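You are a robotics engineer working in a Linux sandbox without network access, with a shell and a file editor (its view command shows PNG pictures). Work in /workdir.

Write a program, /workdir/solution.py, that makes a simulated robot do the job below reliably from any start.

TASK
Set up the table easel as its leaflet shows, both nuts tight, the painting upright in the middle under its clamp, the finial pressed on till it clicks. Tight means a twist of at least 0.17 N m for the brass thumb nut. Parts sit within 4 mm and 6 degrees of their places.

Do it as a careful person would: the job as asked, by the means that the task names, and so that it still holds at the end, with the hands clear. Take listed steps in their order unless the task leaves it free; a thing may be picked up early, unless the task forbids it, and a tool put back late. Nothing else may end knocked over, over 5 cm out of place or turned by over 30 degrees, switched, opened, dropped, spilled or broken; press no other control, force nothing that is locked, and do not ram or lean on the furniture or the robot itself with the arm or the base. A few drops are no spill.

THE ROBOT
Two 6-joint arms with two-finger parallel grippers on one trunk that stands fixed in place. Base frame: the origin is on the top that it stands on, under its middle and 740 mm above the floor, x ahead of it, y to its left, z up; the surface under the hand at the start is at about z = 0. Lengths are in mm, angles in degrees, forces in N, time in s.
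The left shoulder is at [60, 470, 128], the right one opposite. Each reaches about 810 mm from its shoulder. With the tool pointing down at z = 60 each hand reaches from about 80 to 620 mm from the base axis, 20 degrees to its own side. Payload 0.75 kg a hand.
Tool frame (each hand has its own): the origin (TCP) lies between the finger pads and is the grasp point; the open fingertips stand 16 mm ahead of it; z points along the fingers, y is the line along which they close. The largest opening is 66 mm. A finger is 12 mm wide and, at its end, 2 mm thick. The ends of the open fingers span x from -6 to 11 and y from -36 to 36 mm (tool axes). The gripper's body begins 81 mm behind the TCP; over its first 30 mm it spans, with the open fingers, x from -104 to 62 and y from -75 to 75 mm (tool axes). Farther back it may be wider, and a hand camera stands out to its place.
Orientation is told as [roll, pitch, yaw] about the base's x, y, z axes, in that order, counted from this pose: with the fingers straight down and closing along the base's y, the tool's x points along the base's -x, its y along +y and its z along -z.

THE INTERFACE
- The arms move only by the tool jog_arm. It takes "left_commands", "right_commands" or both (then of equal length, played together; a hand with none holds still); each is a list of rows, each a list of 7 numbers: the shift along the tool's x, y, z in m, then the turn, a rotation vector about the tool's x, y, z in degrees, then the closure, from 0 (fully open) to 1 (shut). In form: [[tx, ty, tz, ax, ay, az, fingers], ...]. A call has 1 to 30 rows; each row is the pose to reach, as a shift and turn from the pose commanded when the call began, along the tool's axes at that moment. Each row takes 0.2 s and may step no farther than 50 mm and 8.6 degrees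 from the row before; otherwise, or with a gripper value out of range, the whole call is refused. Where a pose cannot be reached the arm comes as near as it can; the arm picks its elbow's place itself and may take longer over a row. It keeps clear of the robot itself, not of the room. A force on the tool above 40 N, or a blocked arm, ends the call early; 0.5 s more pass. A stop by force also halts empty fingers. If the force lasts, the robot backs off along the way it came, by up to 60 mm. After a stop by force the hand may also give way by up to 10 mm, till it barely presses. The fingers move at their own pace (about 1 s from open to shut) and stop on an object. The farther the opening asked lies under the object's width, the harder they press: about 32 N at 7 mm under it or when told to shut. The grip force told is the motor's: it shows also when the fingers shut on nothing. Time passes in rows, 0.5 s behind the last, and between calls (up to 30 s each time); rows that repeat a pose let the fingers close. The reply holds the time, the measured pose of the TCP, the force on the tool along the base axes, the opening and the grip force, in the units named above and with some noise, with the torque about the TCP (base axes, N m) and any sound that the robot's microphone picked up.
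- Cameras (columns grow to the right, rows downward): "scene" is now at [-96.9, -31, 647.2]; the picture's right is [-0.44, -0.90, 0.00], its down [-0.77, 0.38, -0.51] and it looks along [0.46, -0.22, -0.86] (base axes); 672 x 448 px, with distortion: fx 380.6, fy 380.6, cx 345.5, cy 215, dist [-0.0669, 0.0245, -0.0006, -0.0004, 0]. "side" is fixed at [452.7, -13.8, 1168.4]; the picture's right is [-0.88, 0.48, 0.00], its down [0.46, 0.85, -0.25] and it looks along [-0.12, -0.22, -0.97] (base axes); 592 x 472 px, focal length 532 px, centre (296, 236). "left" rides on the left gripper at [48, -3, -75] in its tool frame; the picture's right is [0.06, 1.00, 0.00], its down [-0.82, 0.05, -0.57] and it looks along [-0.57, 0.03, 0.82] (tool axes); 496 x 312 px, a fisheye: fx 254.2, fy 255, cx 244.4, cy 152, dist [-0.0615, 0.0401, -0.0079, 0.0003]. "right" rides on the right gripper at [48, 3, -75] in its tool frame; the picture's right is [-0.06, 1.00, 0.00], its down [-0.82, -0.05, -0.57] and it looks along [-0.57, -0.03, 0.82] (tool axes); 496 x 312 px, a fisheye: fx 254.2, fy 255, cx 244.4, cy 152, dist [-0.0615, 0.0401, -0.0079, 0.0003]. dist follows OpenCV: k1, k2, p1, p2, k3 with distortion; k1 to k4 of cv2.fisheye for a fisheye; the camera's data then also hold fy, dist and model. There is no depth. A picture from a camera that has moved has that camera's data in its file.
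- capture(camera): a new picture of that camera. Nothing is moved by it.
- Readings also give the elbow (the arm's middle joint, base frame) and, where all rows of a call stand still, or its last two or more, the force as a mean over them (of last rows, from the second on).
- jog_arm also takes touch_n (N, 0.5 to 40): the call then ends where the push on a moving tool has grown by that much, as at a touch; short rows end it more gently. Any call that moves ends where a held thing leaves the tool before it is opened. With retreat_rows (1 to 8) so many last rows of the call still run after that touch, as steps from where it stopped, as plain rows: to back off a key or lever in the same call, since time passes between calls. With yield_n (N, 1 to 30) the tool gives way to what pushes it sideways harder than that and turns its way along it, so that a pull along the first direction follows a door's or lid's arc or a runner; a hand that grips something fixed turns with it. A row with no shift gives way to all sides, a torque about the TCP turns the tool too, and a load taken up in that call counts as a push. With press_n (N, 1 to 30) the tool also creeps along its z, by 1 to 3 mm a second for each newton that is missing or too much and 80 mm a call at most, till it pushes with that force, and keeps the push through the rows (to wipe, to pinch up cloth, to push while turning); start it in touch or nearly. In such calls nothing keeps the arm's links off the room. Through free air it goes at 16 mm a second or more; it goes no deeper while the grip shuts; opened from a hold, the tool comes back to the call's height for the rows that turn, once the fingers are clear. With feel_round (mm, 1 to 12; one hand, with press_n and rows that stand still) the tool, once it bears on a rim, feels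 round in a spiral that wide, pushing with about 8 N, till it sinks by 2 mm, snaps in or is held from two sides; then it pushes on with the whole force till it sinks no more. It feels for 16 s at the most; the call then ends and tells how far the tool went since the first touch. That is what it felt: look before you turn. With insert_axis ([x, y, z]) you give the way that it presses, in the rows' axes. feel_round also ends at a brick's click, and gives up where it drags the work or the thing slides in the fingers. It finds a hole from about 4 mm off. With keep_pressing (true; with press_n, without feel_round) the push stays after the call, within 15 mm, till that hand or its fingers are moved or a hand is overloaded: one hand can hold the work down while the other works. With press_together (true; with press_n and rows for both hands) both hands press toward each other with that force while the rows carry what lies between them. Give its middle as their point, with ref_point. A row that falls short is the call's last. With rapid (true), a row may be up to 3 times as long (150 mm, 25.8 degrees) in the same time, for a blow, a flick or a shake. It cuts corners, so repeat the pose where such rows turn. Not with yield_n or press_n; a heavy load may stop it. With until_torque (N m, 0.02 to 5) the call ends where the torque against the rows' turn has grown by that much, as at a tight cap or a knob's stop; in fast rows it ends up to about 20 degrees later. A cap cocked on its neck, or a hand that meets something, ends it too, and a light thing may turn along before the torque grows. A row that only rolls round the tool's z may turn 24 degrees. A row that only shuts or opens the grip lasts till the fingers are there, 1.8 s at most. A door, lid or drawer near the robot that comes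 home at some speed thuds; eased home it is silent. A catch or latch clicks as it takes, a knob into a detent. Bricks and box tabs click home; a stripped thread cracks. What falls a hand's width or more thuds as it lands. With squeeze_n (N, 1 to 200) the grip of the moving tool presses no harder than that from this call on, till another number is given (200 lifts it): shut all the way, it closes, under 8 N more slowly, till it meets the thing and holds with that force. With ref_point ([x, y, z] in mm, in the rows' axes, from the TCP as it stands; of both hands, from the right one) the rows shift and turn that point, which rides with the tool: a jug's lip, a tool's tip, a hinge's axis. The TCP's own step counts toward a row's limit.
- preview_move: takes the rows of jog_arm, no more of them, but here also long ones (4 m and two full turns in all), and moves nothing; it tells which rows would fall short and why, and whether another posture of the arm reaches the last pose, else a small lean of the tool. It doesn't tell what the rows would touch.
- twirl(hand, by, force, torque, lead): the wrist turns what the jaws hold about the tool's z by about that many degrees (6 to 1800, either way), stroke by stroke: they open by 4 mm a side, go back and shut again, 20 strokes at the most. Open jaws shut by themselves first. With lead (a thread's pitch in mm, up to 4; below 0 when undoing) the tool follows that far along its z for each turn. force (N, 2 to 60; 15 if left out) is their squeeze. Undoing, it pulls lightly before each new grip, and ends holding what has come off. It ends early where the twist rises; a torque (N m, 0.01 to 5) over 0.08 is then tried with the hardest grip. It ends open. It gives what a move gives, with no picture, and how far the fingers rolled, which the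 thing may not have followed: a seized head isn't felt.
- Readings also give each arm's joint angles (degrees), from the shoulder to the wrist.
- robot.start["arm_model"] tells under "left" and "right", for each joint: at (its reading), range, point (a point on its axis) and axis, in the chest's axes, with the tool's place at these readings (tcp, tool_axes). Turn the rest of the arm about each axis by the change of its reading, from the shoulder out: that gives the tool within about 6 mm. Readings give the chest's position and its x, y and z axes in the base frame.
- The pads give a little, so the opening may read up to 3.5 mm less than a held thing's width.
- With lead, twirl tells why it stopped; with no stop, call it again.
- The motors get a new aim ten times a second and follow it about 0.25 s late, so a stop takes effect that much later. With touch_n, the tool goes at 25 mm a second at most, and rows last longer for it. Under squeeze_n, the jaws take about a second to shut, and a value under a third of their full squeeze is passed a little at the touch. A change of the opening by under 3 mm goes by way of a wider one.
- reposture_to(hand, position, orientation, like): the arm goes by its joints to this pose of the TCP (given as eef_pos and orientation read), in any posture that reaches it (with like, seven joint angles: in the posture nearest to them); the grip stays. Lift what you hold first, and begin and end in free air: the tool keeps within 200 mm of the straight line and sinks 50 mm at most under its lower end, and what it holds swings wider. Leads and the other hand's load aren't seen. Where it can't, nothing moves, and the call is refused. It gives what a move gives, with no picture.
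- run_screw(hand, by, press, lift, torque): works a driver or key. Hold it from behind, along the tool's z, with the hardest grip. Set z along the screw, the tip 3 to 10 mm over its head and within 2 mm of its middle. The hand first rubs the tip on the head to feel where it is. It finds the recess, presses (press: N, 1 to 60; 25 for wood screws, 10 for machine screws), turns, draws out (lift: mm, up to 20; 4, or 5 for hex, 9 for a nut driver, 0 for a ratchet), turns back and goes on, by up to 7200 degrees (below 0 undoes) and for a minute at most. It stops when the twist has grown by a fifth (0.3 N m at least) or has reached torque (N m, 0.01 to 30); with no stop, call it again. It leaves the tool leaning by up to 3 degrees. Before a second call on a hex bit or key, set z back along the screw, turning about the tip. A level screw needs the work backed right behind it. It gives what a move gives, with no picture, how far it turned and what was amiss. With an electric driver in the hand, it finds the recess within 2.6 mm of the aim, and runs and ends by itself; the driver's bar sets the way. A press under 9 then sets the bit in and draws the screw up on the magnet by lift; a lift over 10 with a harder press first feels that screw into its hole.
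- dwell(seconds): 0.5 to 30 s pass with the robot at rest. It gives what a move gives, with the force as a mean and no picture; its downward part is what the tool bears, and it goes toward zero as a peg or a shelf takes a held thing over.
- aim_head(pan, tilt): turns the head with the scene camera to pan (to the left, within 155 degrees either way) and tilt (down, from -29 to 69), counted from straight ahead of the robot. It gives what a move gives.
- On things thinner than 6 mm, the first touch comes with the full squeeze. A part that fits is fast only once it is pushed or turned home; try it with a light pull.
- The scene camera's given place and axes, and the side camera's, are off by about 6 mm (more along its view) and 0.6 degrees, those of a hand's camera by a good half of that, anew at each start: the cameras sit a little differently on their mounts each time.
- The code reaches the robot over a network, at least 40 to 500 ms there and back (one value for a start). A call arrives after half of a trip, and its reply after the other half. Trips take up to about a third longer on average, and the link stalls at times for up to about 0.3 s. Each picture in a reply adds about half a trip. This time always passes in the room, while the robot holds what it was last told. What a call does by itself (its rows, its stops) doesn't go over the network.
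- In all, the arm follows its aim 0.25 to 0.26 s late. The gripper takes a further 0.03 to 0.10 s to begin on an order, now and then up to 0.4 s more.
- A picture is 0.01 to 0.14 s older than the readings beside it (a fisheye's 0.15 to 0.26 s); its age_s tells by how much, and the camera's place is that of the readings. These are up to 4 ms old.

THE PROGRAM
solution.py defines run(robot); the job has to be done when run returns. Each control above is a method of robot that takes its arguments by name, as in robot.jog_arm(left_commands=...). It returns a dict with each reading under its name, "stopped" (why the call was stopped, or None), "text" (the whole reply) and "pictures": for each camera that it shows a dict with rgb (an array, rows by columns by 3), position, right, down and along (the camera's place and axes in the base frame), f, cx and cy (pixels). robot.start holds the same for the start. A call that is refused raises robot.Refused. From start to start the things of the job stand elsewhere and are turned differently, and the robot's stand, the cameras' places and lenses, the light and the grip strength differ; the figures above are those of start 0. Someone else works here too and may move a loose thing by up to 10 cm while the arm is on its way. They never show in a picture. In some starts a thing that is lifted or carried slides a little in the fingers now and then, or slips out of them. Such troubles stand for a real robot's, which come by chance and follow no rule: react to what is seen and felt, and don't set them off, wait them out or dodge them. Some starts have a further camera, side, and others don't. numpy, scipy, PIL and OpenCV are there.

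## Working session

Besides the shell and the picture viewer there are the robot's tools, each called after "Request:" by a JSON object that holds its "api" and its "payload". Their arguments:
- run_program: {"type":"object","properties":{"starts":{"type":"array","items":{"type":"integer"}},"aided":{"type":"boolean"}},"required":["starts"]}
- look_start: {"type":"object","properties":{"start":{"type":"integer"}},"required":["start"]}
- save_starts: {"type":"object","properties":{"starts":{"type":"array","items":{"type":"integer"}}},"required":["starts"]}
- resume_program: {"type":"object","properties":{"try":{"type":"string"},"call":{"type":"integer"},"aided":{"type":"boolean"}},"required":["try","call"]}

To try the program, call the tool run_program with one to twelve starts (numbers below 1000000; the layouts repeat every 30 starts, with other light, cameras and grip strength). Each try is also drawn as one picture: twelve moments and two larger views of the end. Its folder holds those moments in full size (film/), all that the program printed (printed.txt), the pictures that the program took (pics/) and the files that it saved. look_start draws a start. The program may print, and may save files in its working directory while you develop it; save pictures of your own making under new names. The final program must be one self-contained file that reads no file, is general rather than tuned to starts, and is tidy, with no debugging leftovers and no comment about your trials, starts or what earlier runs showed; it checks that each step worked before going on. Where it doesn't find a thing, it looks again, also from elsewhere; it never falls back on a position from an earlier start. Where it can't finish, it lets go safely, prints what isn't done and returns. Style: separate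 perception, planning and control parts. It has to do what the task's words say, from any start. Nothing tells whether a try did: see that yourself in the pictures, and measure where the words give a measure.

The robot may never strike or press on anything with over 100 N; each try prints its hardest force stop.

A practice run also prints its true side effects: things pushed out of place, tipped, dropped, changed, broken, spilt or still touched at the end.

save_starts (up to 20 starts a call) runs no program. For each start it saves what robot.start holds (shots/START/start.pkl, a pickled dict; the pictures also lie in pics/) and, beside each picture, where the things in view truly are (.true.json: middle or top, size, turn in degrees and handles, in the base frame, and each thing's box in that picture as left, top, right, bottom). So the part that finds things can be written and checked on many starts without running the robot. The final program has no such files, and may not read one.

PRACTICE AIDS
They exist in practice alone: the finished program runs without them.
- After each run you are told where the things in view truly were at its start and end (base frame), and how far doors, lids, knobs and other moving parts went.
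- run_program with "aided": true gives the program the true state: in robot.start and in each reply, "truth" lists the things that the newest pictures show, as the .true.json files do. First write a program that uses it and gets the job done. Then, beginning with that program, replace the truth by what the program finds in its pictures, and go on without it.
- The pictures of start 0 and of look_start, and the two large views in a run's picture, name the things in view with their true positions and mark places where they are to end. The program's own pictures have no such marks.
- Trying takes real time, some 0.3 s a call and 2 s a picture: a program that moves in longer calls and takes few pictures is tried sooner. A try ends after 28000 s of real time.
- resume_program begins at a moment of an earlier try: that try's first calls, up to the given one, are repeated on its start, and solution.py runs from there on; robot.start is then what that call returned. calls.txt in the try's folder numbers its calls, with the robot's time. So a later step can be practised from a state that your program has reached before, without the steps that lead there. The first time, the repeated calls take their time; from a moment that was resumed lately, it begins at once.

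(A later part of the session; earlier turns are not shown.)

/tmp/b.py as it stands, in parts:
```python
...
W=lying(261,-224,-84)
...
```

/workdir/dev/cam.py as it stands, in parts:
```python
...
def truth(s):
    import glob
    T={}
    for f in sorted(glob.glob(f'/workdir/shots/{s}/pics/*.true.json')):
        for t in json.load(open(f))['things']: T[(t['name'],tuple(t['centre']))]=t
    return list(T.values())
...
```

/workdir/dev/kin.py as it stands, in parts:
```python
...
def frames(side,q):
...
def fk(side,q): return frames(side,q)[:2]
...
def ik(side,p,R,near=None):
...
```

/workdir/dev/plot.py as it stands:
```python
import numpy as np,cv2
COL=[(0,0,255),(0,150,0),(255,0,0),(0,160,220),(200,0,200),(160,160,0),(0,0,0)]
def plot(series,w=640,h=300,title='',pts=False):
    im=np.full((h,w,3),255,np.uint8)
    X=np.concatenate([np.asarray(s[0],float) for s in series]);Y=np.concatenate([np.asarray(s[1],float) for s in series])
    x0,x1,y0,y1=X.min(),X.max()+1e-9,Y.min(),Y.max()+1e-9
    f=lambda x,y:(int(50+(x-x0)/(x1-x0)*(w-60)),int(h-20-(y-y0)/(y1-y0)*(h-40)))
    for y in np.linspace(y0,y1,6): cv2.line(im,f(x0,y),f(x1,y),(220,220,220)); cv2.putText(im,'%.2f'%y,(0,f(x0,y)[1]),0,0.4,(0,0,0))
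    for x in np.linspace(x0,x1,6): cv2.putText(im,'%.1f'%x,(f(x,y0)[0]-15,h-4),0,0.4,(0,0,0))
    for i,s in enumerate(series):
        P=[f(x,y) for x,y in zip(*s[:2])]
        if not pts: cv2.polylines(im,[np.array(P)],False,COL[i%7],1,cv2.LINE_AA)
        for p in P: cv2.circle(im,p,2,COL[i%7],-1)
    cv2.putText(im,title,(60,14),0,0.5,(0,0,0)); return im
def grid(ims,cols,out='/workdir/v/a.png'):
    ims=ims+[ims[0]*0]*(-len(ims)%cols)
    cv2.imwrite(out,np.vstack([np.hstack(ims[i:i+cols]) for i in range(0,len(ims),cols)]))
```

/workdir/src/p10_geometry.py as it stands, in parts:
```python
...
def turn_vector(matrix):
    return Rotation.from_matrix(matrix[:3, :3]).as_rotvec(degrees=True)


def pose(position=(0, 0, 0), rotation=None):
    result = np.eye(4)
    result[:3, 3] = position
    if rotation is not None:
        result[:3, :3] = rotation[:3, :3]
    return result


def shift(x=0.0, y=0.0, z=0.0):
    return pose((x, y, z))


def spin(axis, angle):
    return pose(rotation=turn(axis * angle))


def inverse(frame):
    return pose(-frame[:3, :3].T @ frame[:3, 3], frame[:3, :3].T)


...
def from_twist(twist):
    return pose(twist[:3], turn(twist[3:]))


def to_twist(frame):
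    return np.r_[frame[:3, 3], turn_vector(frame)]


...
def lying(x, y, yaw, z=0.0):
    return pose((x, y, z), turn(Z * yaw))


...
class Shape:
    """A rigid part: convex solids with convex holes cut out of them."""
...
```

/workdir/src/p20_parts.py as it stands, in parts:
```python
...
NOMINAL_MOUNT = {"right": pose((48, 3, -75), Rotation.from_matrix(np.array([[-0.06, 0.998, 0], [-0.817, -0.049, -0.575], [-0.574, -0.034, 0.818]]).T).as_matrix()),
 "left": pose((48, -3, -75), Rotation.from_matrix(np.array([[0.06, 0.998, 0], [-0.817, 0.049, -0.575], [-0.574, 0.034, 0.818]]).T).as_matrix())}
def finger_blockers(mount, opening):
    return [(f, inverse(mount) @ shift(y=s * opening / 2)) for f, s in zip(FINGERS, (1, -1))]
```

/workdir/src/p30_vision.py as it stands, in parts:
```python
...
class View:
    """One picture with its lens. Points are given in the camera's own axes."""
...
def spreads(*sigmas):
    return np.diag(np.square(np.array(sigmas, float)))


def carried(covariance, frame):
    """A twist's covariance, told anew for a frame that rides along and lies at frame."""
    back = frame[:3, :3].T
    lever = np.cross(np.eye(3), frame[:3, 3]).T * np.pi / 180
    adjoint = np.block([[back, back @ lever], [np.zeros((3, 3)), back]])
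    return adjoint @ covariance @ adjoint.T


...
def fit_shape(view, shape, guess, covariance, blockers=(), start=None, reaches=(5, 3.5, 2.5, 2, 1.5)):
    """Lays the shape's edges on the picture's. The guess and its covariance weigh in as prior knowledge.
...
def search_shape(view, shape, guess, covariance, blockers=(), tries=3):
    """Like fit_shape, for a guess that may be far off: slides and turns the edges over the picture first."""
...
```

Request:
{"api": "run_program", "payload": {"starts": [23,10,0,5,13,17], "aided": true}}

```text
start 23: the program ran to its end; ended at 201 s after 122 calls; force stops 0; side effects: none; picture: runs/008_start23/film.png
truly, at the start (base frame, mm): easel base middle [256.0, -171.0, 28.0], turned -82.0 degrees; easel post middle [239.0, -358.0, 84.0], turned -93.0 degrees; square collar middle [388.0, -10.0, 11.0], turned -115.0 degrees; easel post middle [294.0, -361.0, 84.0], turned -93.0 degrees; square collar middle [389.0, 82.0, 11.0], turned -60.0 degrees; canvas ledge middle [214.0, 72.0, 8.0], turned -91.0 degrees; head rail middle [285.0, 36.0, 7.0], turned -89.0 degrees; easel mast middle [349.0, -363.0, 106.0], turned -93.0 degrees; tulip painting middle [520.0, 45.0, 83.0], turned -104.0 degrees; canvas clamp middle [413.0, 163.0, 10.0], turned -75.0 degrees; water dipper middle [402.0, -459.0, 19.0], turned -96.0 degrees; short round brush middle [144.0, -354.0, 70.0], turned -93.0 degrees; short round brush middle [189.0, -356.0, 70.0], turned -93.0 degrees; brass thumb nut middle [209.0, -477.0, 7.0], turned -13.0 degrees; brass thumb nut middle [344.0, -477.0, 7.0], turned -9.0 degrees; wooden finial middle [430.0, -324.0, 11.0], turned 23.0 degrees
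truly, at the end (base frame, mm): easel base middle [256.0, -171.0, 28.0], turned -82.0 degrees; easel post middle [239.0, -358.0, 84.0], turned -93.0 degrees; square collar middle [388.0, -10.0, 11.0], turned -115.0 degrees; easel post middle [294.0, -361.0, 84.0], turned -93.0 degrees; square collar middle [389.0, 82.0, 11.0], turned -60.0 degrees; canvas ledge middle [214.0, 72.0, 8.0], turned -91.0 degrees; head rail middle [285.0, 36.0, 7.0], turned -89.0 degrees; easel mast middle [349.0, -363.0, 106.0], turned -93.0 degrees; tulip painting middle [520.0, 45.0, 83.0], turned -104.0 degrees; canvas clamp middle [413.0, 163.0, 10.0], turned -75.0 degrees; water dipper middle [402.0, -459.0, 19.0], turned -96.0 degrees; short round brush middle [144.0, -354.0, 70.0], turned -93.0 degrees; short round brush middle [189.0, -356.0, 70.0], turned -93.0 degrees; brass thumb nut middle [209.0, -477.0, 7.0], turned -13.0 degrees; brass thumb nut middle [344.0, -477.0, 7.0], turned -9.0 degrees; wooden finial middle [430.0, -324.0, 11.0], turned 23.0 degrees
STOP stopped in row 6 (right hand): the arm was blocked (upper arm on something outside); the commanded pose is now the measured one
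55 232.2099621295929

start 10: the program ran to its end; ended at 150 s after 119 calls; force stops 0; side effects: none; picture: runs/008_start10/film.png
truly, at the start (base frame, mm): easel base middle [333.0, -156.0, 28.0], turned -88.0 degrees; easel post middle [237.0, -355.0, 84.0], turned -83.0 degrees; square collar middle [455.0, -37.0, 11.0], turned -103.0 degrees; easel post middle [292.0, -348.0, 84.0], turned -83.0 degrees; square collar middle [355.0, 75.0, 11.0], turned -82.0 degrees; canvas ledge middle [113.0, -43.0, 8.0], turned -87.0 degrees; head rail middle [266.0, 72.0, 7.0], turned -120.0 degrees; easel mast middle [346.0, -342.0, 106.0], turned -83.0 degrees; tulip painting middle [520.0, 58.0, 83.0], turned -79.0 degrees; canvas clamp middle [375.0, 167.0, 10.0], turned -56.0 degrees; water dipper middle [441.0, -429.0, 19.0], turned -88.0 degrees; short round brush middle [143.0, -366.0, 70.0], turned -83.0 degrees; short round brush middle [188.0, -360.0, 70.0], turned -83.0 degrees; brass thumb nut middle [236.0, -463.0, 7.0], turned -12.0 degrees; brass thumb nut middle [298.0, -475.0, 7.0], turned 13.0 degrees; wooden finial middle [426.0, -319.0, 11.0], turned 0.0 degrees
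truly, at the end (base frame, mm): easel base middle [333.0, -156.0, 28.0], turned -88.0 degrees; easel post middle [237.0, -355.0, 84.0], turned -83.0 degrees; square collar middle [455.0, -37.0, 11.0], turned -103.0 degrees; easel post middle [292.0, -348.0, 84.0], turned -83.0 degrees; square collar middle [355.0, 75.0, 11.0], turned -82.0 degrees; canvas ledge middle [113.0, -43.0, 8.0], turned -87.0 degrees; head rail middle [266.0, 72.0, 7.0], turned -120.0 degrees; easel mast middle [346.0, -342.0, 106.0], turned -83.0 degrees; tulip painting middle [520.0, 58.0, 83.0], turned -79.0 degrees; canvas clamp middle [375.0, 167.0, 10.0], turned -56.0 degrees; water dipper middle [441.0, -429.0, 19.0], turned -88.0 degrees; short round brush middle [143.0, -366.0, 70.0], turned -83.0 degrees; short round brush middle [188.0, -360.0, 70.0], turned -83.0 degrees; brass thumb nut middle [236.0, -463.0, 7.0], turned -12.0 degrees; brass thumb nut middle [298.0, -475.0, 7.0], turned 13.0 degrees; wooden finial middle [426.0, -319.0, 11.0], turned 0.0 degrees
54 194.5889232158661

start 0: the program ran to its end; ended at 150 s after 125 calls; force stops 0; side effects: none; picture: runs/008_start0/film.png
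truly, at the start (base frame, mm): easel base middle [280.0, -221.0, 28.0], turned -81.0 degrees; easel post middle [304.0, -411.0, 84.0], turned -86.0 degrees; square collar middle [406.0, -51.0, 11.0], turned -67.0 degrees; easel post middle [359.0, -407.0, 84.0], turned -86.0 degrees; square collar middle [286.0, -63.0, 11.0], turned -126.0 degrees; canvas ledge middle [177.0, 40.0, 8.0], turned -60.0 degrees; head rail middle [302.0, 51.0, 7.0], turned -75.0 degrees; easel mast middle [414.0, -403.0, 106.0], turned -86.0 degrees; tulip painting middle [491.0, -48.0, 83.0], turned -124.0 degrees; canvas clamp middle [427.0, 70.0, 10.0], turned -82.0 degrees; water dipper middle [405.0, -535.0, 19.0], turned -84.0 degrees; short round brush middle [209.0, -418.0, 70.0], turned -86.0 degrees; short round brush middle [254.0, -414.0, 70.0], turned -86.0 degrees; brass thumb nut middle [325.0, -536.0, 7.0], turned 5.0 degrees; brass thumb nut middle [217.0, -507.0, 7.0], turned -15.0 degrees; wooden finial middle [341.0, -493.0, 11.0], turned 0.0 degrees
truly, at the end (base frame, mm): easel base middle [280.0, -221.0, 28.0], turned -81.0 degrees; easel post middle [304.0, -411.0, 84.0], turned -86.0 degrees; square collar middle [406.0, -51.0, 11.0], turned -67.0 degrees; easel post middle [359.0, -407.0, 84.0], turned -86.0 degrees; square collar middle [286.0, -63.0, 11.0], turned -126.0 degrees; canvas ledge middle [177.0, 40.0, 8.0], turned -60.0 degrees; head rail middle [302.0, 51.0, 7.0], turned -75.0 degrees; easel mast middle [414.0, -403.0, 106.0], turned -86.0 degrees; tulip painting middle [491.0, -48.0, 83.0], turned -124.0 degrees; canvas clamp middle [427.0, 70.0, 10.0], turned -82.0 degrees; water dipper middle [405.0, -535.0, 19.0], turned -84.0 degrees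; short round brush middle [209.0, -418.0, 70.0], turned -86.0 degrees; short round brush middle [254.0, -414.0, 70.0], turned -86.0 degrees; brass thumb nut middle [325.0, -536.0, 7.0], turned 5.0 degrees; brass thumb nut middle [217.0, -507.0, 7.0], turned -15.0 degrees; wooden finial middle [341.0, -493.0, 11.0], turned 0.0 degrees
56 201.12577199935913

start 5: the program ran to its end; ended at 177 s after 122 calls; force stops 0; side effects: none; picture: runs/008_start5/film.png
truly, at the start (base frame, mm): easel base middle [249.0, -228.0, 28.0], turned -84.0 degrees; easel post middle [321.0, -411.0, 84.0], turned -93.0 degrees; square collar middle [355.0, -51.0, 11.0], turned -87.0 degrees; easel post middle [376.0, -414.0, 84.0], turned -93.0 degrees; square collar middle [371.0, 11.0, 11.0], turned -80.0 degrees; canvas ledge middle [164.0, 32.0, 8.0], turned -100.0 degrees; head rail middle [277.0, 11.0, 7.0], turned -105.0 degrees; easel mast middle [431.0, -416.0, 106.0], turned -93.0 degrees; tulip painting middle [455.0, -15.0, 83.0], turned -102.0 degrees; canvas clamp middle [379.0, 107.0, 10.0], turned -99.0 degrees; water dipper middle [319.0, -545.0, 19.0], turned -116.0 degrees; short round brush middle [227.0, -407.0, 70.0], turned -93.0 degrees; short round brush middle [272.0, -409.0, 70.0], turned -93.0 degrees; brass thumb nut middle [181.0, -477.0, 7.0], turned 7.0 degrees; brass thumb nut middle [232.0, -492.0, 7.0], turned -14.0 degrees; wooden finial middle [275.0, -489.0, 11.0], turned -3.0 degrees
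truly, at the end (base frame, mm): easel base middle [249.0, -228.0, 28.0], turned -84.0 degrees; easel post middle [321.0, -411.0, 84.0], turned -93.0 degrees; square collar middle [355.0, -51.0, 11.0], turned -87.0 degrees; easel post middle [376.0, -414.0, 84.0], turned -93.0 degrees; square collar middle [371.0, 11.0, 11.0], turned -80.0 degrees; canvas ledge middle [164.0, 32.0, 8.0], turned -100.0 degrees; head rail middle [277.0, 11.0, 7.0], turned -105.0 degrees; easel mast middle [431.0, -416.0, 106.0], turned -93.0 degrees; tulip painting middle [455.0, -15.0, 83.0], turned -102.0 degrees; canvas clamp middle [379.0, 107.0, 10.0], turned -99.0 degrees; water dipper middle [319.0, -545.0, 19.0], turned -116.0 degrees; short round brush middle [227.0, -407.0, 70.0], turned -93.0 degrees; short round brush middle [272.0, -409.0, 70.0], turned -93.0 degrees; brass thumb nut middle [181.0, -477.0, 7.0], turned 7.0 degrees; brass thumb nut middle [232.0, -492.0, 7.0], turned -14.0 degrees; wooden finial middle [275.0, -489.0, 11.0], turned -3.0 degrees
55 210.09495568275452

start 13: the program ran to its end; ended at 155 s after 122 calls; force stops 0; side effects: none; picture: runs/008_start13/film.png
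truly, at the start (base frame, mm): easel base middle [260.0, -155.0, 28.0], turned -88.0 degrees; easel post middle [256.0, -345.0, 84.0], turned -96.0 degrees; square collar middle [378.0, -108.0, 11.0], turned -88.0 degrees; easel post middle [311.0, -350.0, 84.0], turned -96.0 degrees; square collar middle [380.0, -16.0, 11.0], turned -81.0 degrees; canvas ledge middle [200.0, 92.0, 8.0], turned -59.0 degrees; head rail middle [301.0, 78.0, 7.0], turned -96.0 degrees; easel mast middle [366.0, -355.0, 106.0], turned -96.0 degrees; tulip painting middle [456.0, -42.0, 83.0], turned -109.0 degrees; canvas clamp middle [434.0, 115.0, 10.0], turned -122.0 degrees; water dipper middle [399.0, -453.0, 19.0], turned -105.0 degrees; short round brush middle [162.0, -335.0, 70.0], turned -96.0 degrees; short round brush middle [207.0, -340.0, 70.0], turned -96.0 degrees; brass thumb nut middle [176.0, -465.0, 7.0], turned -30.0 degrees; brass thumb nut middle [248.0, -461.0, 7.0], turned -17.0 degrees; wooden finial middle [440.0, -319.0, 11.0], turned -16.0 degrees
truly, at the end (base frame, mm): easel base middle [260.0, -155.0, 28.0], turned -88.0 degrees; easel post middle [256.0, -345.0, 84.0], turned -96.0 degrees; square collar middle [378.0, -108.0, 11.0], turned -88.0 degrees; easel post middle [311.0, -350.0, 84.0], turned -96.0 degrees; square collar middle [380.0, -16.0, 11.0], turned -81.0 degrees; canvas ledge middle [200.0, 92.0, 8.0], turned -59.0 degrees; head rail middle [301.0, 78.0, 7.0], turned -96.0 degrees; easel mast middle [366.0, -355.0, 106.0], turned -96.0 degrees; tulip painting middle [456.0, -42.0, 83.0], turned -109.0 degrees; canvas clamp middle [434.0, 115.0, 10.0], turned -122.0 degrees; water dipper middle [399.0, -453.0, 19.0], turned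 -105.0 degrees; short round brush middle [162.0, -335.0, 70.0], turned -96.0 degrees; short round brush middle [207.0, -340.0, 70.0], turned -96.0 degrees; brass thumb nut middle [176.0, -465.0, 7.0], turned -30.0 degrees; brass thumb nut middle [248.0, -461.0, 7.0], turned -17.0 degrees; wooden finial middle [440.0, -319.0, 11.0], turned -16.0 degrees
55 202.34711718559265

start 17: the program ran to its end; ended at 160 s after 122 calls; force stops 0; side effects: none; picture: runs/008_start17/film.png
truly, at the start (base frame, mm): easel base middle [275.0, -161.0, 28.0], turned -93.0 degrees; easel post middle [220.0, -359.0, 84.0], turned -88.0 degrees; square collar middle [371.0, 7.0, 11.0], turned -89.0 degrees; easel post middle [275.0, -357.0, 84.0], turned -88.0 degrees; square collar middle [426.0, -54.0, 11.0], turned -59.0 degrees; canvas ledge middle [119.0, -28.0, 8.0], turned -86.0 degrees; head rail middle [283.0, 45.0, 7.0], turned -119.0 degrees; easel mast middle [330.0, -356.0, 106.0], turned -88.0 degrees; tulip painting middle [464.0, 71.0, 83.0], turned -103.0 degrees; canvas clamp middle [273.0, 155.0, 10.0], turned -66.0 degrees; water dipper middle [424.0, -369.0, 19.0], turned -117.0 degrees; short round brush middle [125.0, -362.0, 70.0], turned -88.0 degrees; short round brush middle [170.0, -361.0, 70.0], turned -88.0 degrees; brass thumb nut middle [286.0, -474.0, 7.0], turned 2.0 degrees; brass thumb nut middle [185.0, -431.0, 7.0], turned -31.0 degrees; wooden finial middle [347.0, -434.0, 11.0], turned -28.0 degrees
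truly, at the end (base frame, mm): easel base middle [275.0, -161.0, 28.0], turned -93.0 degrees; easel post middle [220.0, -359.0, 84.0], turned -88.0 degrees; square collar middle [371.0, 7.0, 11.0], turned -89.0 degrees; easel post middle [275.0, -357.0, 84.0], turned -88.0 degrees; square collar middle [426.0, -54.0, 11.0], turned -59.0 degrees; canvas ledge middle [119.0, -28.0, 8.0], turned -86.0 degrees; head rail middle [283.0, 45.0, 7.0], turned -119.0 degrees; easel mast middle [330.0, -356.0, 106.0], turned -88.0 degrees; tulip painting middle [464.0, 71.0, 83.0], turned -103.0 degrees; canvas clamp middle [273.0, 155.0, 10.0], turned -66.0 degrees; water dipper middle [424.0, -369.0, 19.0], turned -117.0 degrees; short round brush middle [125.0, -362.0, 70.0], turned -88.0 degrees; short round brush middle [170.0, -361.0, 70.0], turned -88.0 degrees; brass thumb nut middle [286.0, -474.0, 7.0], turned 2.0 degrees; brass thumb nut middle [185.0, -431.0, 7.0], turned -31.0 degrees; wooden finial middle [347.0, -434.0, 11.0], turned -28.0 degrees
55 200.4976851940155
```

```bash
cd /workdir && cat /tmp/b.py | head -60; echo ------; cat /tmp/c.py | head -80; grep -n -i -B2 -A2 "block" runs/008_start23/calls.txt | cut -c1-300
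```

```text
import sys; sys.path.insert(0,'dev')
from lib import *
import time
def base(D=164.6,h=19.8,sx=50,sy=22.2,sz=50.1,tilt=10,bw=148,bf=16.6,bb=16.6,s=17.5,sd=26,h1x=67.7,h1y=-60.4,h2x=95.8,h2y=-36.3,hd=9.5,dx=-74.6,dy=-51.9,dd=43,dz=8.5):
    F=shift(0,sy,sz)@spin(X,-tilt)
    return Shape([bar(224,D,(0,h)),block((-bw/2,bw/2),(-bf,bb),(-38,0),F)],[bar(s,s,(-sd,0),x,0,F) for x in(-sx,sx)]+[rod(hd,(4,h),h1x,h1y),rod(hd,(4,h),h2x,h2y),rod(dd,(h-dz,h),dx,dy)])
import inspect
par={k:v.default for k,v in inspect.signature(base).parameters.items()}
View.GAMMA=float(sys.argv[1]); sh=base(); obs=[]
W=lying(261,-224,-84)
for n in (5,13,15,18,20,23,25,27,30,32,34,37):
    v=V('005',n); c=v.pose.copy(); c[:3,:3]=turn([-1.2,-.2,2])@c[:3,:3]; c[:3,3]+=[-1,2,-1]
    g=inverse(c)@W; cov=carried(spreads(4,4,4,2,2,2),g); bl=finger_blockers(NOMINAL_MOUNT['right'],66)
    t=time.time(); f=fit_shape(v,sh,g,cov,bl,reaches=(9,7,5,4,3,2,1.5)); obs.append(dict(view=v,frame=f.frame,guess=g,cov=cov,blockers=bl,n=n))
print(time.time()-t)
par=refine(base,par,obs,iters=6,reach=2.5)
sh=base(**par)
print(np.mean([o['fit'].share for o in obs]))
for o in obs[:0]:
    c=W@inverse(o['frame']); v=o['view']
    print(o['n'],round(o['fit'].share,2),(c[:3,3]-v.pose[:3,3]).round(1),turn_vector(c[:3,:3]@v.pose[:3,:3].T).round(2),np.sqrt(np.diag(o['fit'].covariance)).round(2))
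grid([overlay(o['view'],[(sh,o['frame'])],blockers=o['blockers']) for o in obs[4:10] if o['n'] in (20,25,30,32)],2)
------
import sys; sys.path.insert(0,'dev')
from lib import *
import time,inspect
def ledge(yb=-3,yl=-20.5,hz=9,lz=16,hy=11,s=18,sy=18,sx=50,pw=23,pd=13,py=11,pz=4,h=16):
    return Shape([block((-80,80),(yb,25),(0,h)),block((-80,80),(-25,yb),(0,hz)),block((-80,80),(-25,yl),(hz,lz))],[bar(s,sy,(0,h),x,hy) for x in(-sx,sx)]+[bar(pw,pd,(pz,h),0,py)])
def rail(D=27,hd=8,hy=0,sx=50,pw=23,pd=13,py=0,h=14):
    return Shape([bar(136,D,(0,h))],[rod(hd,(0,h),x,hy) for x in(-sx,sx)]+[bar(pw,pd,(0,h),0,py)])
def clamp(D=49,yb=-2,yl=-19.5,gz=6,pw=24,pd=14,py=11,h=20):
    return Shape([block((-20,20),(yb,D/2),(0,h)),block((-20,20),(yl,yb),(gz,h)),block((-20,20),(-D/2,yl),(0,h))],[bar(pw,pd,(0,h),0,py)])
def collar(s=18,h=22): return Shape([bar(26,26,(0,h))],[bar(s,s,(0,h))])
def do(make,W,pics,sig=(2,2,.3,.1,.1,2),crop=(160,120),fixed=()):
    par={k:v.default for k,v in inspect.signature(make).parameters.items()}; sh=make(); obs=[]
    for n,side in pics:
        v=V('005',n,side); c=v.pose.copy()
        if side=='right': c[:3,:3]=turn([-1,0,2])@c[:3,:3]; c[:3,3]+=[-1,3,-2]
        g=inverse(c)@W; k=1 if side=='right' else 2; cov=carried(spreads(3,3,3,k,k,k),g)+spreads(*sig); bl=finger_blockers(NOMINAL_MOUNT[side],66)
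        f=search_shape(v,sh,g,cov,bl); obs.append(dict(view=v,frame=f.frame,guess=g,cov=cov,blockers=bl,n=n))
    par=refine(make,par,obs,iters=6,reach=2.5,fixed=fixed); sh=make(**par)
    for o in obs:
        c=W@inverse(o['frame']); v=o['view']
        print('  ',o['n'],round(o['fit'].share,2),(c[:3,3]-v.pose[:3,3]).round(1),turn_vector(c[:3,:3]@v.pose[:3,:3].T).round(2))
    return [overlay(o['view'],[(sh,o['frame'])],k=2,box=around(o['view'],o['frame'],sh.centre,240,160),blockers=o['blockers'],flip=True) for o in obs]
if __name__=='__main__':
    ims=[]
    R='right';L='left'
    ims+=do(ledge,lying(162,0,-109),[(49,R),(52,R),(25,R),(32,R)])
    ims+=do(rail,lying(275,50,-83),[(56,R),(59,R),(44,R),(82,L)])
    ims+=do(clamp,lying(363,103,-79),[(77,L),(79,L),(82,L),(59,R)])
    ims+=do(collar,lying(303,-51,-103),[(42,R),(44,R),(56,R),(30,R)])
    grid(ims,4)
```

```bash
cd /workdir && cp /tmp/b.py dev/fit_b.py; cp /tmp/c.py dev/fit_c.py; cat >> src/p20_parts.py <<'E'
BEAM = shift(0, 22.5, 50) @ spin(X, -10)
BASE = Shape([bar(224, 165, (0, 20)), bar(150, 34, (-38, 0), frame=BEAM)],
             [bar(17, 17, (-25, 0), x, 0, BEAM) for x in (-50, 50)]
             + [rod(9, (4, 20), 68, -60.5), rod(9, (4, 20), 96, -36.5), rod(42, (8.5, 20), -75, -52.5)])
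E
cat > dev/errfit0.py <<'E'
import sys; sys.path.insert(0,'dev')
from lib import *
import kin as K, glob
out={}
for s in (23,10,0,5,13,17):
    D=pickle.load(open(f'runs/008_start{s}/log.pkl','rb')); log=D['log']
    B=[t for t in C.truth(s) if t['name']=='easel base'][0]; W=lying(B['centre'][0],B['centre'][1],B['yaw'])
    rows=[]
    for e in log:
        v=View(e['pic']); g=inverse(v.pose)@W; cov=carried(spreads(6,6,6,3,3,3),g); bl=finger_blockers(NOMINAL_MOUNT[e['side']],66)
        f=search_shape(v,BASE,g,cov,bl,tries=4); f=fit_shape(v,BASE,f.frame,spreads(20,20,20,10,10,10),bl,reaches=(3,2,1.5))
        T=pose(*e['pose']); c=W@inverse(f.frame)
        rows.append(dict(side=e['side'],q=e['q'],qc=e['qc'],T=T,cam=v.pose,frame=f.frame,cov=f.covariance,share=f.share,count=f.count,W=W,age=e['pic']['age_s'],force=e['force']))
        if s==10: print(e['side'],e['q'].round(0),round(f.share,2),f.count,to_twist(inverse(T)@v.pose)[:3].round(2),(c[:3,3]-v.pose[:3,3]).round(1),turn_vector(c[:3,:3]@v.pose[:3,:3].T).round(2))
    out[s]=rows; print(s,np.mean([r['share']>0.6 for r in rows]),np.median([r['share'] for r in rows]))
pickle.dump(out,open('dev/errdata.pkl','wb'))
E
time python3 dev/errfit0.py; sed -n 1,200p runs/008_start23/calls.txt | cut -c1-160 | awk 'NR<6 || NR>112'
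```

```text
Still running in the background as job /tmp/bash_jobs.1000/0a42cc3c8b47 (pid 2209).
```

```bash
cat /tmp/bash_jobs.1000/0a42cc3c8b47/stdout; top -bn1 | head -12
```

```text
top - 19:34:08 up 52 min,  0 users,  load average: 1.13, 1.01, 0.60
Tasks: 75 total, 2 running, 73 sleep, 0 d-sleep, 0 stopped, 0 zombie
%Cpu(s): 50.0 us, 13.6 sy,  0.0 ni, 34.1 id,  2.3 wa,  0.0 hi,  0.0 si,  0.0 st 
MiB Mem :   3987.2 total,   3558.8 free,    446.8 used,    202.4 buff/cache     
MiB Swap:      0.0 total,      0.0 free,      0.0 used.   3540.4 avail Mem 

  PID USER      PR  NI    VIRT    RES    SHR S  %CPU  %MEM     TIME+ COMMAND
 2215 agent     20   0  637248 180084  49464 R 116.5   4.4  10:55.88 python3.13
    1 root      10 -10   67816  13340  10104 S   4.9   0.3   0:17.41 process_a+
    2 root      20   0       0      0      0 S   0.0   0.0   0:00.00 kthreadd
    3 root      20   0       0      0      0 S   0.0   0.0   0:00.00 pool_work+
    4 root       0 -20       0      0      0 I   0.0   0.0   0:00.00 kworker/R+
```

```bash
cat /tmp/bash_jobs.1000/0a42cc3c8b47/stdout | cut -c1-170
```

```text
23 1.0 0.8446215139442231
right [48. 16. 79. 14. 96. 78.] 0.9 383 [ 48.29   3.51 -73.87] [-0.3  1.1 -6.6] [-2.08 -2.02 -0.1 ]
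right [ 48.   7.  80.  12.  80. 123.] 0.89 498 [ 48.23   2.72 -73.95] [-0.2  2.3 -6.4] [-1.89 -1.6  -0.38]
right [ 53.   6.  94.   2.  69. 112.] 0.82 367 [ 48.44   2.77 -74.06] [ 0.1  1.8 -5.2] [-1.54 -1.93  0.18]
right [43. 10. 89. 13. 99. 14.] 0.84 392 [ 47.5    3.23 -73.95] [ 0.5  2.6 -4.5] [-2.57 -1.78  0.05]
right [ 53.  -7.  91.   4. 107.  14.] 0.83 496 [ 47.38   3.27 -74.21] [ 1.   3.1 -3.8] [-1.93 -2.27 -0.64]
right [ 44.  -2. 104.  28.  62.  98.] 0.87 483 [ 48.16   2.88 -73.78] [-2.   1.8 -6.9] [-1.9  -1.34  0.29]
right [ 44.  -2. 106.  28.  61.  98.] 0.87 479 [ 48.12   2.93 -73.6 ] [-2.5  1.2 -7.4] [-1.8  -1.61  0.41]
right [ 45.  35.  59.  10. 115.  37.] 0.91 412 [ 47.66   3.52 -74.57] [-0.8  2.8 -5.6] [-2.39 -2.1  -0.18]
right [ 80.  -6. 111. -11.  77.  86.] 0.93 396 [ 48.04   3.91 -74.04] [ 2.7  1.2 -4. ] [-0.25 -2.49  0.44]
right [48. 15. 73. 17. 96. 67.] 0.89 469 [ 47.96   3.18 -73.92] [-0.4  2.8 -6.8] [-2.14 -1.94 -0.49]
right [ 65. -12. 107.  -4.  80.  55.] 0.88 497 [ 47.96   3.56 -73.93] [ 2.7  2.4 -3.9] [-1.24 -2.25 -0.16]
right [ 31.  24.  64.  33. 103. 108.] 0.88 476 [ 48.27   3.   -74.03] [-1.6  3.  -8.8] [-2.7  -1.01 -0.43]
right [ 36.  -9. 103.  30.  76.  77.] 0.85 464 [ 48.09   2.86 -73.67] [ 0.4  3.5 -7.7] [-2.61 -0.89 -0.16]
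right [ 36. -11. 104.  30.  76.  77.] 0.86 481 [ 48.18   3.02 -73.88] [-0.6  2.1 -7.5] [-2.39 -1.1  -0.15]
right [48. 18. 84. 16. 87. 43.] 0.9 380 [ 47.55   3.3  -73.8 ] [-0.3  1.1 -5.9] [-2.18 -1.88  0.09]
right [ 39.   4.  84.   8. 109. -18.] 0.81 476 [ 47.27   3.41 -74.12] [ 0.6  3.8 -2.2] [-2.74 -1.8  -0.37]
right [ 49.  24.  67. -10. 116. -53.] 0.89 480 [ 47.03   2.47 -74.32] [-0.6  4.4 -0.4] [-2.18 -2.48 -0.14]
right [ 45.   0.  84. -13. 101. -61.] 0.88 572 [ 47.12   2.78 -74.01] [0.  3.8 1.9] [-2.17 -2.26 -0.47]
right [ 50.  34.  60.   8. 107.  55.] 0.93 397 [ 47.49   3.75 -74.31] [-0.4  1.5 -5.5] [-1.92 -2.18 -0.13]
right [ 40.   8.  80.  18. 111.   5.] 0.85 462 [ 47.38   2.87 -73.94] [-0.2  3.9 -4. ] [-2.77 -1.71 -0.4 ]
right [ 40.   6.  81.  18. 111.   5.] 0.85 467 [ 47.37   3.2  -73.95] [ 0.2  4.8 -3.7] [-2.91 -1.67 -0.45]
right [60. -5. 94.  7. 92. 39.] 0.84 454 [ 47.48   3.34 -73.62] [ 2.4  4.9 -4.1] [-2.05 -2.07 -0.64]
right [ 57.   1.  90. -19.  92. -62.] 0.87 499 [ 47.     2.64 -74.35] [-0.   4.1  1.2] [-1.51 -2.66 -0.13]
right [ 74. -12. 100. -29. 103. -39.] 0.79 491 [ 47.1    3.25 -74.26] [-0.3  3.7  0.4] [-0.51 -3.11 -0.15]
right [ 56.  14.  82. -16.  92. -64.] 0.88 459 [ 46.82   2.84 -74.1 ] [0.4 3.6 0.8] [-1.43 -2.63  0.08]
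right [ 65.  16.  85. -13. 100.   1.] 0.78 437 [ 47.03   3.56 -74.42] [ 1.2  2.9 -2.2] [-1.27 -2.81  0.26]
right [ 64.  10.  96. -21.  85. -46.] 0.87 393 [ 47.05   2.62 -73.93] [0.7 4.3 0.5] [-1.1  -2.71  0.57]
right [ 64.   8.  96. -20.  85. -46.] 0.87 408 [ 47.01   2.62 -74.18] [1.1 4.5 0.5] [-1.21 -2.68  0.47]
right [ 76.  19.  64.  -3. 115.  54.] 0.85 464 [ 47.6    3.54 -74.16] [ 0.8  3.9 -5.2] [-0.86 -2.84 -0.65]
right [ 48.  22.  73.  17. 102.  64.] 0.89 419 [ 47.63   3.59 -74.  ] [-0.8  1.9 -6.8] [-2.2  -1.98 -0.12]
right [ 53.  13.  89.   6.  77. 105.] 0.84 370 [ 48.34   3.4  -73.72] [ 0.1  0.9 -5.6] [-1.63 -1.94  0.23]
right [ 66.  -2. 100.   0.  89.  62.] 0.87 391 [ 47.8    3.3  -73.99] [ 2.2  1.8 -4.5] [-1.24 -2.37  0.02]
right [ 50.   5. 101.  17.  81.  46.] 0.79 355 [ 47.83   3.89 -73.65] [ 0.4  0.2 -6.1] [-2.02 -1.87  0.39]
right [ 49.  24.  52. -17. 122. -52.] 0.87 470 [ 47.12   2.79 -74.38] [-1.4  4.6 -0.1] [-1.92 -2.44 -0.89]
right [ 38.  10.  72.  -3. 106. -51.] 0.84 515 [ 47.31   2.9  -73.98] [-1.   3.8  0.1] [-2.47 -2.1  -0.69]
right [60. -1. 86.  5. 96. 48.] 0.78 453 [ 48.12   3.49 -74.17] [ 2.2  5.5 -5. ] [-1.95 -2.19 -0.78]
right [ 76. -18. 113. -10.  69. 107.] 0.88 477 [ 48.23   3.41 -73.78] [ 2.   2.2 -4.2] [-0.51 -2.34  0.01]
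right [ 45. -10.  99.  15.  92.  26.] 0.78 450 [ 47.68   3.14 -73.94] [ 0.9  1.8 -5.2] [-2.21 -1.81 -0.44]
right [49.  7. 84. 16. 84. 73.] 0.85 420 [ 48.25   3.45 -73.89] [ 0.1  1.  -6.9] [-2.03 -1.75 -0.25]
right [47.  9. 96.  7. 72. 96.] 0.83 316 [ 48.44   3.39 -73.87] [-0.9  0.7 -4.5] [-1.55 -1.65  0.59]
left [ 57.  32.  44.  10. 101. -19.] 0.9 542 [ 47.74  -2.94 -74.94] [ 6.2 -5.2 -6.9] [ 1.38 -3.18 -5.65]
left [ 53.  39.  32.  16. 110.  -6.] 0.91 554 [ 47.55  -2.91 -74.69] [ 4.7 -4.5 -7.9] [ 1.1  -2.97 -5.27]
left [65. 34. 42. 19. 93. 75.] 0.77 427 [ 47.88  -3.31 -74.62] [ -0.8   1.5 -13. ] [ 0.97 -4.18 -5.36]
left [78. 31. 50. -2. 85. 84.] 0.86 462 [ 48.12  -3.19 -74.76] [  2.2   3.9 -10.7] [ 1.7  -4.14 -5.7 ]
left [ 70.  45.  40.  13.  70. 117.] 0.87 391 [ 48.22  -3.1  -74.59] [ -6.7   1.5 -13.3] [ 1.35 -4.92 -5.71]
left [78. 44. 39.  4. 81. 74.] 0.86 399 [ 47.86  -3.16 -74.4 ] [  1.7   2.5 -11.2] [ 1.27 -4.28 -5.7 ]
left [78. 44. 41.  4. 81. 73.] 0.91 426 [ 48.09  -3.72 -74.9 ] [  2.2   2.9 -11.4] [ 1.25 -4.21 -5.8 ]
left [ 60.  37.  30.  20. 106.  50.] 0.76 456 [ 47.85  -3.64 -74.73] [  1.7  -1.5 -12.1] [ 1.02 -3.69 -4.77]
left [ 74.  36.  37.  -6. 110.  16.] 0.74 497 [ 47.55  -3.42 -74.69] [ 5.8 -0.9 -6.1] [ 1.73 -2.52 -5.4 ]
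left [70. 30. 50. -5. 98.  9.] 0.82 550 [ 47.35  -3.07 -75.06] [ 6.5 -1.6 -5.4] [ 2.02 -2.86 -5.86]
left [ 60.  29.  49.  -4. 101. -37.] 0.89 544 [ 47.55  -2.79 -75.03] [ 6.4 -6.6 -4.4] [ 2.16 -2.39 -5.81]
left [82. 53. 25. -9. 84. 83.] 0.91 374 [ 48.22  -3.51 -74.73] [ 1.9  3.1 -9.7] [ 2.16 -4.32 -5.25]
left [70. 34. 41. 10. 99. 35.] 0.75 456 [ 47.73  -3.85 -74.97] [  4.6  -0.1 -10.3] [ 1.02 -3.55 -5.53]
left [69. 34. 41. 10. 99. 35.] 0.74 448 [ 47.38  -3.29 -74.95] [  4.3  -0.3 -10.3] [ 1.   -3.52 -5.52]
10 1.0 0.8648679251660443
0 1.0 0.8609538152610442
5 1.0 0.8492063492063492
13 0.9636363636363636 0.8559139784946237
17 1.0 0.8531317494600432
1 1.5 s reposture_to
2 2.9 s reposture_to
3 5.7 s jog_arm
4 8.0 s jog_arm
5 8.3 s capture
113 188.4 s capture
114 191.0 s jog_arm
115 191.4 s capture
116 194.2 s jog_arm
117 194.6 s capture
118 196.6 s jog_arm
119 197.0 s capture
120 198.4 s jog_arm
121 200.0 s jog_arm
122 200.4 s capture
```

```bash
cd /workdir && cat > dev/errfit1.py <<'E'
import sys; sys.path.insert(0,'dev')
from lib import *
import kin as K
from scipy.optimize import least_squares
D=pickle.load(open('dev/errdata.pkl','rb'))
def torques(side,q):
    p,R,ax,pt=K.frames(side,q); e,w=pt[2],pt[3]; s=pt[0]
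    masses=[(1,(s+e)/2,0.8),(2,(e+w)/2,0.7),(5,p-R[:,2]*110,1.0)]
    return np.array([sum(np.dot(ax[j],np.cross(c-pt[j],[0,0,-9.81e-3*m])) for k,c,m in masses if k>=j) for j in range(6)])
data={}
for s,rows in D.items():
    for side in ('right','left'):
        rs=[r for r in rows if r['side']==side and r['share']>0.65]
        M=from_twist(np.mean([to_twist(inverse(NOMINAL_MOUNT[side])@inverse(r['T'])@r['cam']) for r in rs],axis=0)); M=NOMINAL_MOUNT[side]@M
        for r in rs:
            T=r['cam']@inverse(M); r['qr']=K.ik(side,T[:3,3],T[:3,:3]); r['tau']=torques(side,r['qr']); r['M']=M
            r['L']=np.linalg.cholesky(np.linalg.inv(r['cov']*1.0+carried(spreads(.15,.15,.15,.03,.03,.03),r['frame'])))
        data[s,side]=rs
def resid(rs,side,off,mt,W,c,b,raw=False):
    out=[]
    for r in rs:
        q=r['qr']+off+c*r['tau']+b*np.tanh((r['qr']-r['qc'])/0.1)
        cam=pose(*K.fk(side,q))@r['M']@from_twist(mt)
        d=to_twist(inverse(r['frame'])@inverse(cam)@W)
        if raw:
            c2=W@inverse(r['frame']); T1=cam@inverse(r['M']); T2=c2@inverse(r['M'])
            out.append(np.r_[T2[:3,3]-T1[:3,3],turn_vector(T2[:3,:3]@T1[:3,:3].T),d])
        else: out.append(r['L'].T@d)
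    return np.array(out)
if __name__=='__main__':
  for mode in ('off','grav','back'):
    print(mode)
    for s in D:
        W0=D[s][0]['W']
        def un(x,i): return x[3+12*i:9+12*i],x[9+12*i:15+12*i],W0@lying(*x[:3]),x[27:33]*(mode!='off'),x[33:39]*(mode=='back')
        def f(x): return np.concatenate([resid(data[s,sd],sd,*un(x,i)).ravel() for i,sd in enumerate(('right','left'))]+[x/np.r_[.3,.3,.3,([3]*6+[3,3,3,.5,.5,.5])*2,[1]*6,[.5]*6]])
        r=least_squares(f,np.zeros(39),loss='soft_l1',f_scale=2,max_nfev=8); x=r.x
        e=resid(data[s,'right'],'right',*un(x,0),raw=True)
        print(s,'rms %.2f'%np.sqrt(np.mean(r.fun**2)),'R off',x[3:9].round(1),'mt',x[9:15].round(1),'L off',x[15:21].round(1),'mt',x[21:27].round(1))
        print('     c',x[27:33].round(2),'b',x[33:39].round(2),'res',e.std(0).round(2))
E
time python3 dev/errfit1.py
```

```text
off
23 rms 2.44 R off [-1.1 -0.2 -0.1  1.9  0.6  0.8] mt [ 1.3  1.4 -2.  -0.1 -0.1 -0.4] L off [ 1.3 -0.1  0.1 -3.7  0.8 -1.7] mt [ 0.6 -0.2 -0.6 -0.3 -0.3  1.1]
     c [0. 0. 0. 0. 0. 0.] b [0. 0. 0. 0. 0. 0.] res [0.61 0.61 0.44 0.12 0.12 0.09 0.53 0.35 0.37 0.12 0.12 0.09]
10 rms 2.83 R off [ 0.9  0.5 -0.1 -2.7 -0.3  0.1] mt [ 0.  -0.1  0.2  0.  -0.4 -0.2] L off [ 0.4  0.7 -0.1 -1.9 -0.2 -2.1] mt [-0.2  0.2  0.2 -0.4 -1.   2.1]
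     c [0. 0. 0. 0. 0. 0.] b [0. 0. 0. 0. 0. 0.] res [0.61 1.29 0.55 0.25 0.15 0.09 0.57 0.42 0.45 0.16 0.25 0.09]
0 rms 2.20 R off [-1.   0.8 -0.6 -0.7  2.4 -0.9] mt [ 1.   0.2  0.5 -0.2  1.  -1.3] L off [-0.2 -0.6  0.1  0.6  0.3 -0.9] mt [ 0.6  0.1 -0.2 -0.2  0.3  0.7]
     c [0. 0. 0. 0. 0. 0.] b [0. 0. 0. 0. 0. 0.] res [1.02 1.3  1.16 0.17 0.2  0.08 1.   0.53 1.17 0.2  0.17 0.08]
5 rms 1.71 R off [-0.3  0.  -0.   1.3 -0.5 -0.9] mt [-0.3 -0.3  2.3  0.2  0.3 -0.4] L off [ 1.7 -0.7  1.1 -4.2 -1.   1.7] mt [ 0.5 -0.8 -1.4 -0.2  0.7 -1.6]
     c [0. 0. 0. 0. 0. 0.] b [0. 0. 0. 0. 0. 0.] res [0.39 0.41 0.36 0.09 0.08 0.06 0.23 0.15 0.31 0.08 0.09 0.06]
13 rms 4.88 R off [ 0.3  1.3  0.2 -2.5  0.4 -0.6] mt [ 0.2 -0.1  0.7  0.2  0.5 -0.6] L off [ 0.5  1.2 -0.8  1.6 -2.3  0.3] mt [-0.   0.1  0.4 -0.6 -0.3 -0.5]
     c [0. 0. 0. 0. 0. 0.] b [0. 0. 0. 0. 0. 0.] res [2.32 1.4  1.46 0.12 0.12 0.24 1.2  2.06 1.23 0.12 0.12 0.24]
17 rms 1.25 R off [-1.1 -0.1  0.5  2.5 -0.3  3.1] mt [ 3.4  1.2 -2.9 -0.3 -0.2 -0.1] L off [-0.3 -0.1  0.6  1.3 -1.3 -0.6] mt [ 0.5 -1.7  2.8  0.2 -0.2 -0.1]
     c [0. 0. 0. 0. 0. 0.] b [0. 0. 0. 0. 0. 0.] res [0.52 0.68 0.48 0.15 0.1  0.06 0.3  0.27 0.34 0.1  0.15 0.06]
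grav
23 rms 2.03 R off [-1.1 -0.6  0.   1.9  0.7  1. ] mt [ 1.6  1.3 -1.8  0.2 -0.  -0.4] L off [ 1.1 -0.8  0.  -3.4  0.9 -1.8] mt [ 0.7 -0.4 -0.9  0.1 -0.1  1.2]
     c [-0.    0.05 -0.04  0.79  0.84  0.  ] b [0. 0. 0. 0. 0. 0.] res [0.53 0.65 0.44 0.11 0.14 0.12 0.35 0.54 0.47 0.14 0.11 0.12]
10 rms 9.20 R off [ 0.5  0.2  0.1 -2.2 -0.2  0.1] mt [-0.  -0.1  0.  -0.  -0.4 -0.2] L off [-0.   0.2 -0.1 -1.  -0.1 -1.1] mt [-0.1  0.1  0.1 -0.2 -0.7  1. ]
     c [ 0.    0.05 -0.07  0.01  0.01  0.  ] b [0. 0. 0. 0. 0. 0.] res [0.69 0.97 1.02 0.3  0.19 0.12 0.58 0.68 0.93 0.19 0.3  0.12]
0 rms 7.97 R off [-0.3  0.   0.2 -0.9  0.6 -0.7] mt [ 0.1  0.1 -0.  -0.2  0.6 -0.5] L off [ 0.1 -0.  -0.1 -0.  -0.1 -0.1] mt [ 0.   0.   0.  -0.1  0.1  0.2]
     c [ 0.   -0.11  0.22  0.08 -0.11  0.  ] b [0. 0. 0. 0. 0. 0.] res [1.72 1.71 1.64 0.28 0.22 0.47 2.8  2.79 0.8  0.2  0.3  0.47]
5 rms 1.79 R off [-0.2  0.   0.1  1.4 -0.7 -0.5] mt [-0.1  0.   0.8  0.2  0.4 -0.3] L off [ 0.6 -0.6 -0.1 -2.2 -0.3  0.9] mt [ 0.  -0.2 -0.2 -0.   1.2 -0.2]
     c [-0.    0.01  0.04  0.03 -0.05  0.  ] b [0. 0. 0. 0. 0. 0.] res [0.51 0.89 0.44 0.15 0.11 0.1  0.42 0.29 0.35 0.11 0.15 0.1 ]
13 rms 5.92 R off [-0.1  0.7  0.7 -2.1  0.6 -0.7] mt [ 0.1 -0.   0.3  0.1  0.5 -0.6] L off [ 0.6  0.1 -0.8  1.2 -1.5  0.2] mt [-0.1  0.1  0.1 -0.6 -0.4 -0.5]
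     c [-0.    0.15 -0.18 -0.3  -0.11  0.  ] b [0. 0. 0. 0. 0. 0.] res [2.55 1.37 2.82 0.28 0.21 0.21 0.77 2.03 2.52 0.22 0.28 0.21]
17 rms 2.53 R off [-0.9 -0.3  0.1  2.3  0.1  1.2] mt [ 0.3  0.1 -0.2 -0.2 -0.5  0.9] L off [-0.   0.4 -0.2  0.9 -0.8  0.3] mt [-0.1 -0.1  0.1  0.4 -0.5 -0.5]
     c [-0.    0.01 -0.01  0.23  0.22  0.  ] b [0. 0. 0. 0. 0. 0.] res [2.   1.27 0.84 0.24 0.41 0.13 0.76 0.7  0.58 0.4  0.24 0.13]
back
23 rms 4.92 R off [-0.4 -0.3 -0.1  1.2  0.6  0.1] mt [ 0.1  0.1 -0.2 -0.1 -0.   0. ] L off [-0.1  0.   0.1 -1.2  0.4 -0.9] mt [ 0.   0.  -0.  -0.  -0.   1.1]
     c [ 0.   -0.03  0.05  0.4   0.07  0.  ] b [ 0.01 -0.14 -0.04  0.01 -0.01  0.05] res [1.5  1.06 1.11 0.23 0.36 0.13 0.55 0.93 0.92 0.36 0.24 0.13]
10 rms 3.67 R off [ 0.8  0.3  0.1 -2.7 -0.3  0.1] mt [-0.  -0.   0.1  0.1 -0.4 -0.2] L off [ 0.3  0.5 -0.1 -1.7 -0.1 -2. ] mt [-0.2  0.1  0.2 -0.3 -1.   1.9]
     c [ 0.    0.02 -0.01  0.06  0.   -0.  ] b [ 0.    0.05 -0.02 -0.06 -0.02 -0.02] res [0.59 1.19 0.63 0.26 0.18 0.1  0.54 0.45 0.56 0.18 0.25 0.1 ]
0 rms 6.55 R off [-0.3  0.1  0.2 -1.   0.7 -0.9] mt [ 0.1  0.1 -0.  -0.2  0.8 -0.7] L off [ 0.1 -0.  -0.1 -0.  -0.1 -0.1] mt [ 0.   0.   0.  -0.1  0.1  0.2]
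     c [ 0.   -0.11  0.21  0.07 -0.09 -0.  ] b [-0.03  0.04 -0.01  0.1   0.04 -0.05] res [1.59 1.67 1.62 0.28 0.23 0.47 2.64 2.05 0.75 0.22 0.3  0.47]
5 rms 1.57 R off [-0.3 -0.   0.1  1.4 -0.7 -0.5] mt [-0.1  0.   0.9  0.2  0.4 -0.3] L off [ 0.8 -0.6 -0.  -2.5 -0.3  1. ] mt [ 0.  -0.2 -0.3 -0.1  1.2 -0.3]
     c [-0.    0.01  0.05  0.09  0.01 -0.  ] b [-0.04  0.01  0.03 -0.02 -0.03 -0.01] res [0.53 0.86 0.45 0.15 0.12 0.1  0.39 0.32 0.37 0.11 0.16 0.1 ]
13 rms 7.11 R off [-0.3  0.8  0.8 -1.9  0.4 -0.7] mt [ 0.1 -0.   0.2  0.1  0.4 -0.7] L off [ 0.7 -0.2 -0.8  0.9 -1.2  0.1] mt [-0.1  0.1  0.1 -0.5 -0.4 -0.4]
     c [-0.    0.15 -0.23 -0.01 -0.2   0.  ] b [-0.07  0.28  0.03 -0.2   0.01  0.04] res [2.66 1.3  3.   0.28 0.31 0.24 0.92 2.04 2.64 0.31 0.27 0.24]
17 rms 2.93 R off [-0.8 -0.3  0.1  2.3  0.2  1.2] mt [ 0.2  0.1 -0.1 -0.3 -0.5  1. ] L off [ 0.   0.3 -0.2  0.9 -0.7  0.3] mt [-0.2 -0.1  0.1  0.4 -0.5 -0.6]
     c [ 0.    0.03 -0.02  0.06  0.11  0.  ] b [ 0.02  0.03 -0.03  0.03  0.04  0.17] res [2.07 1.34 0.86 0.25 0.44 0.22 0.8  0.71 0.67 0.44 0.25 0.22]
real	2m22.460s
user	2m34.983s
sys	0m0.287s
```

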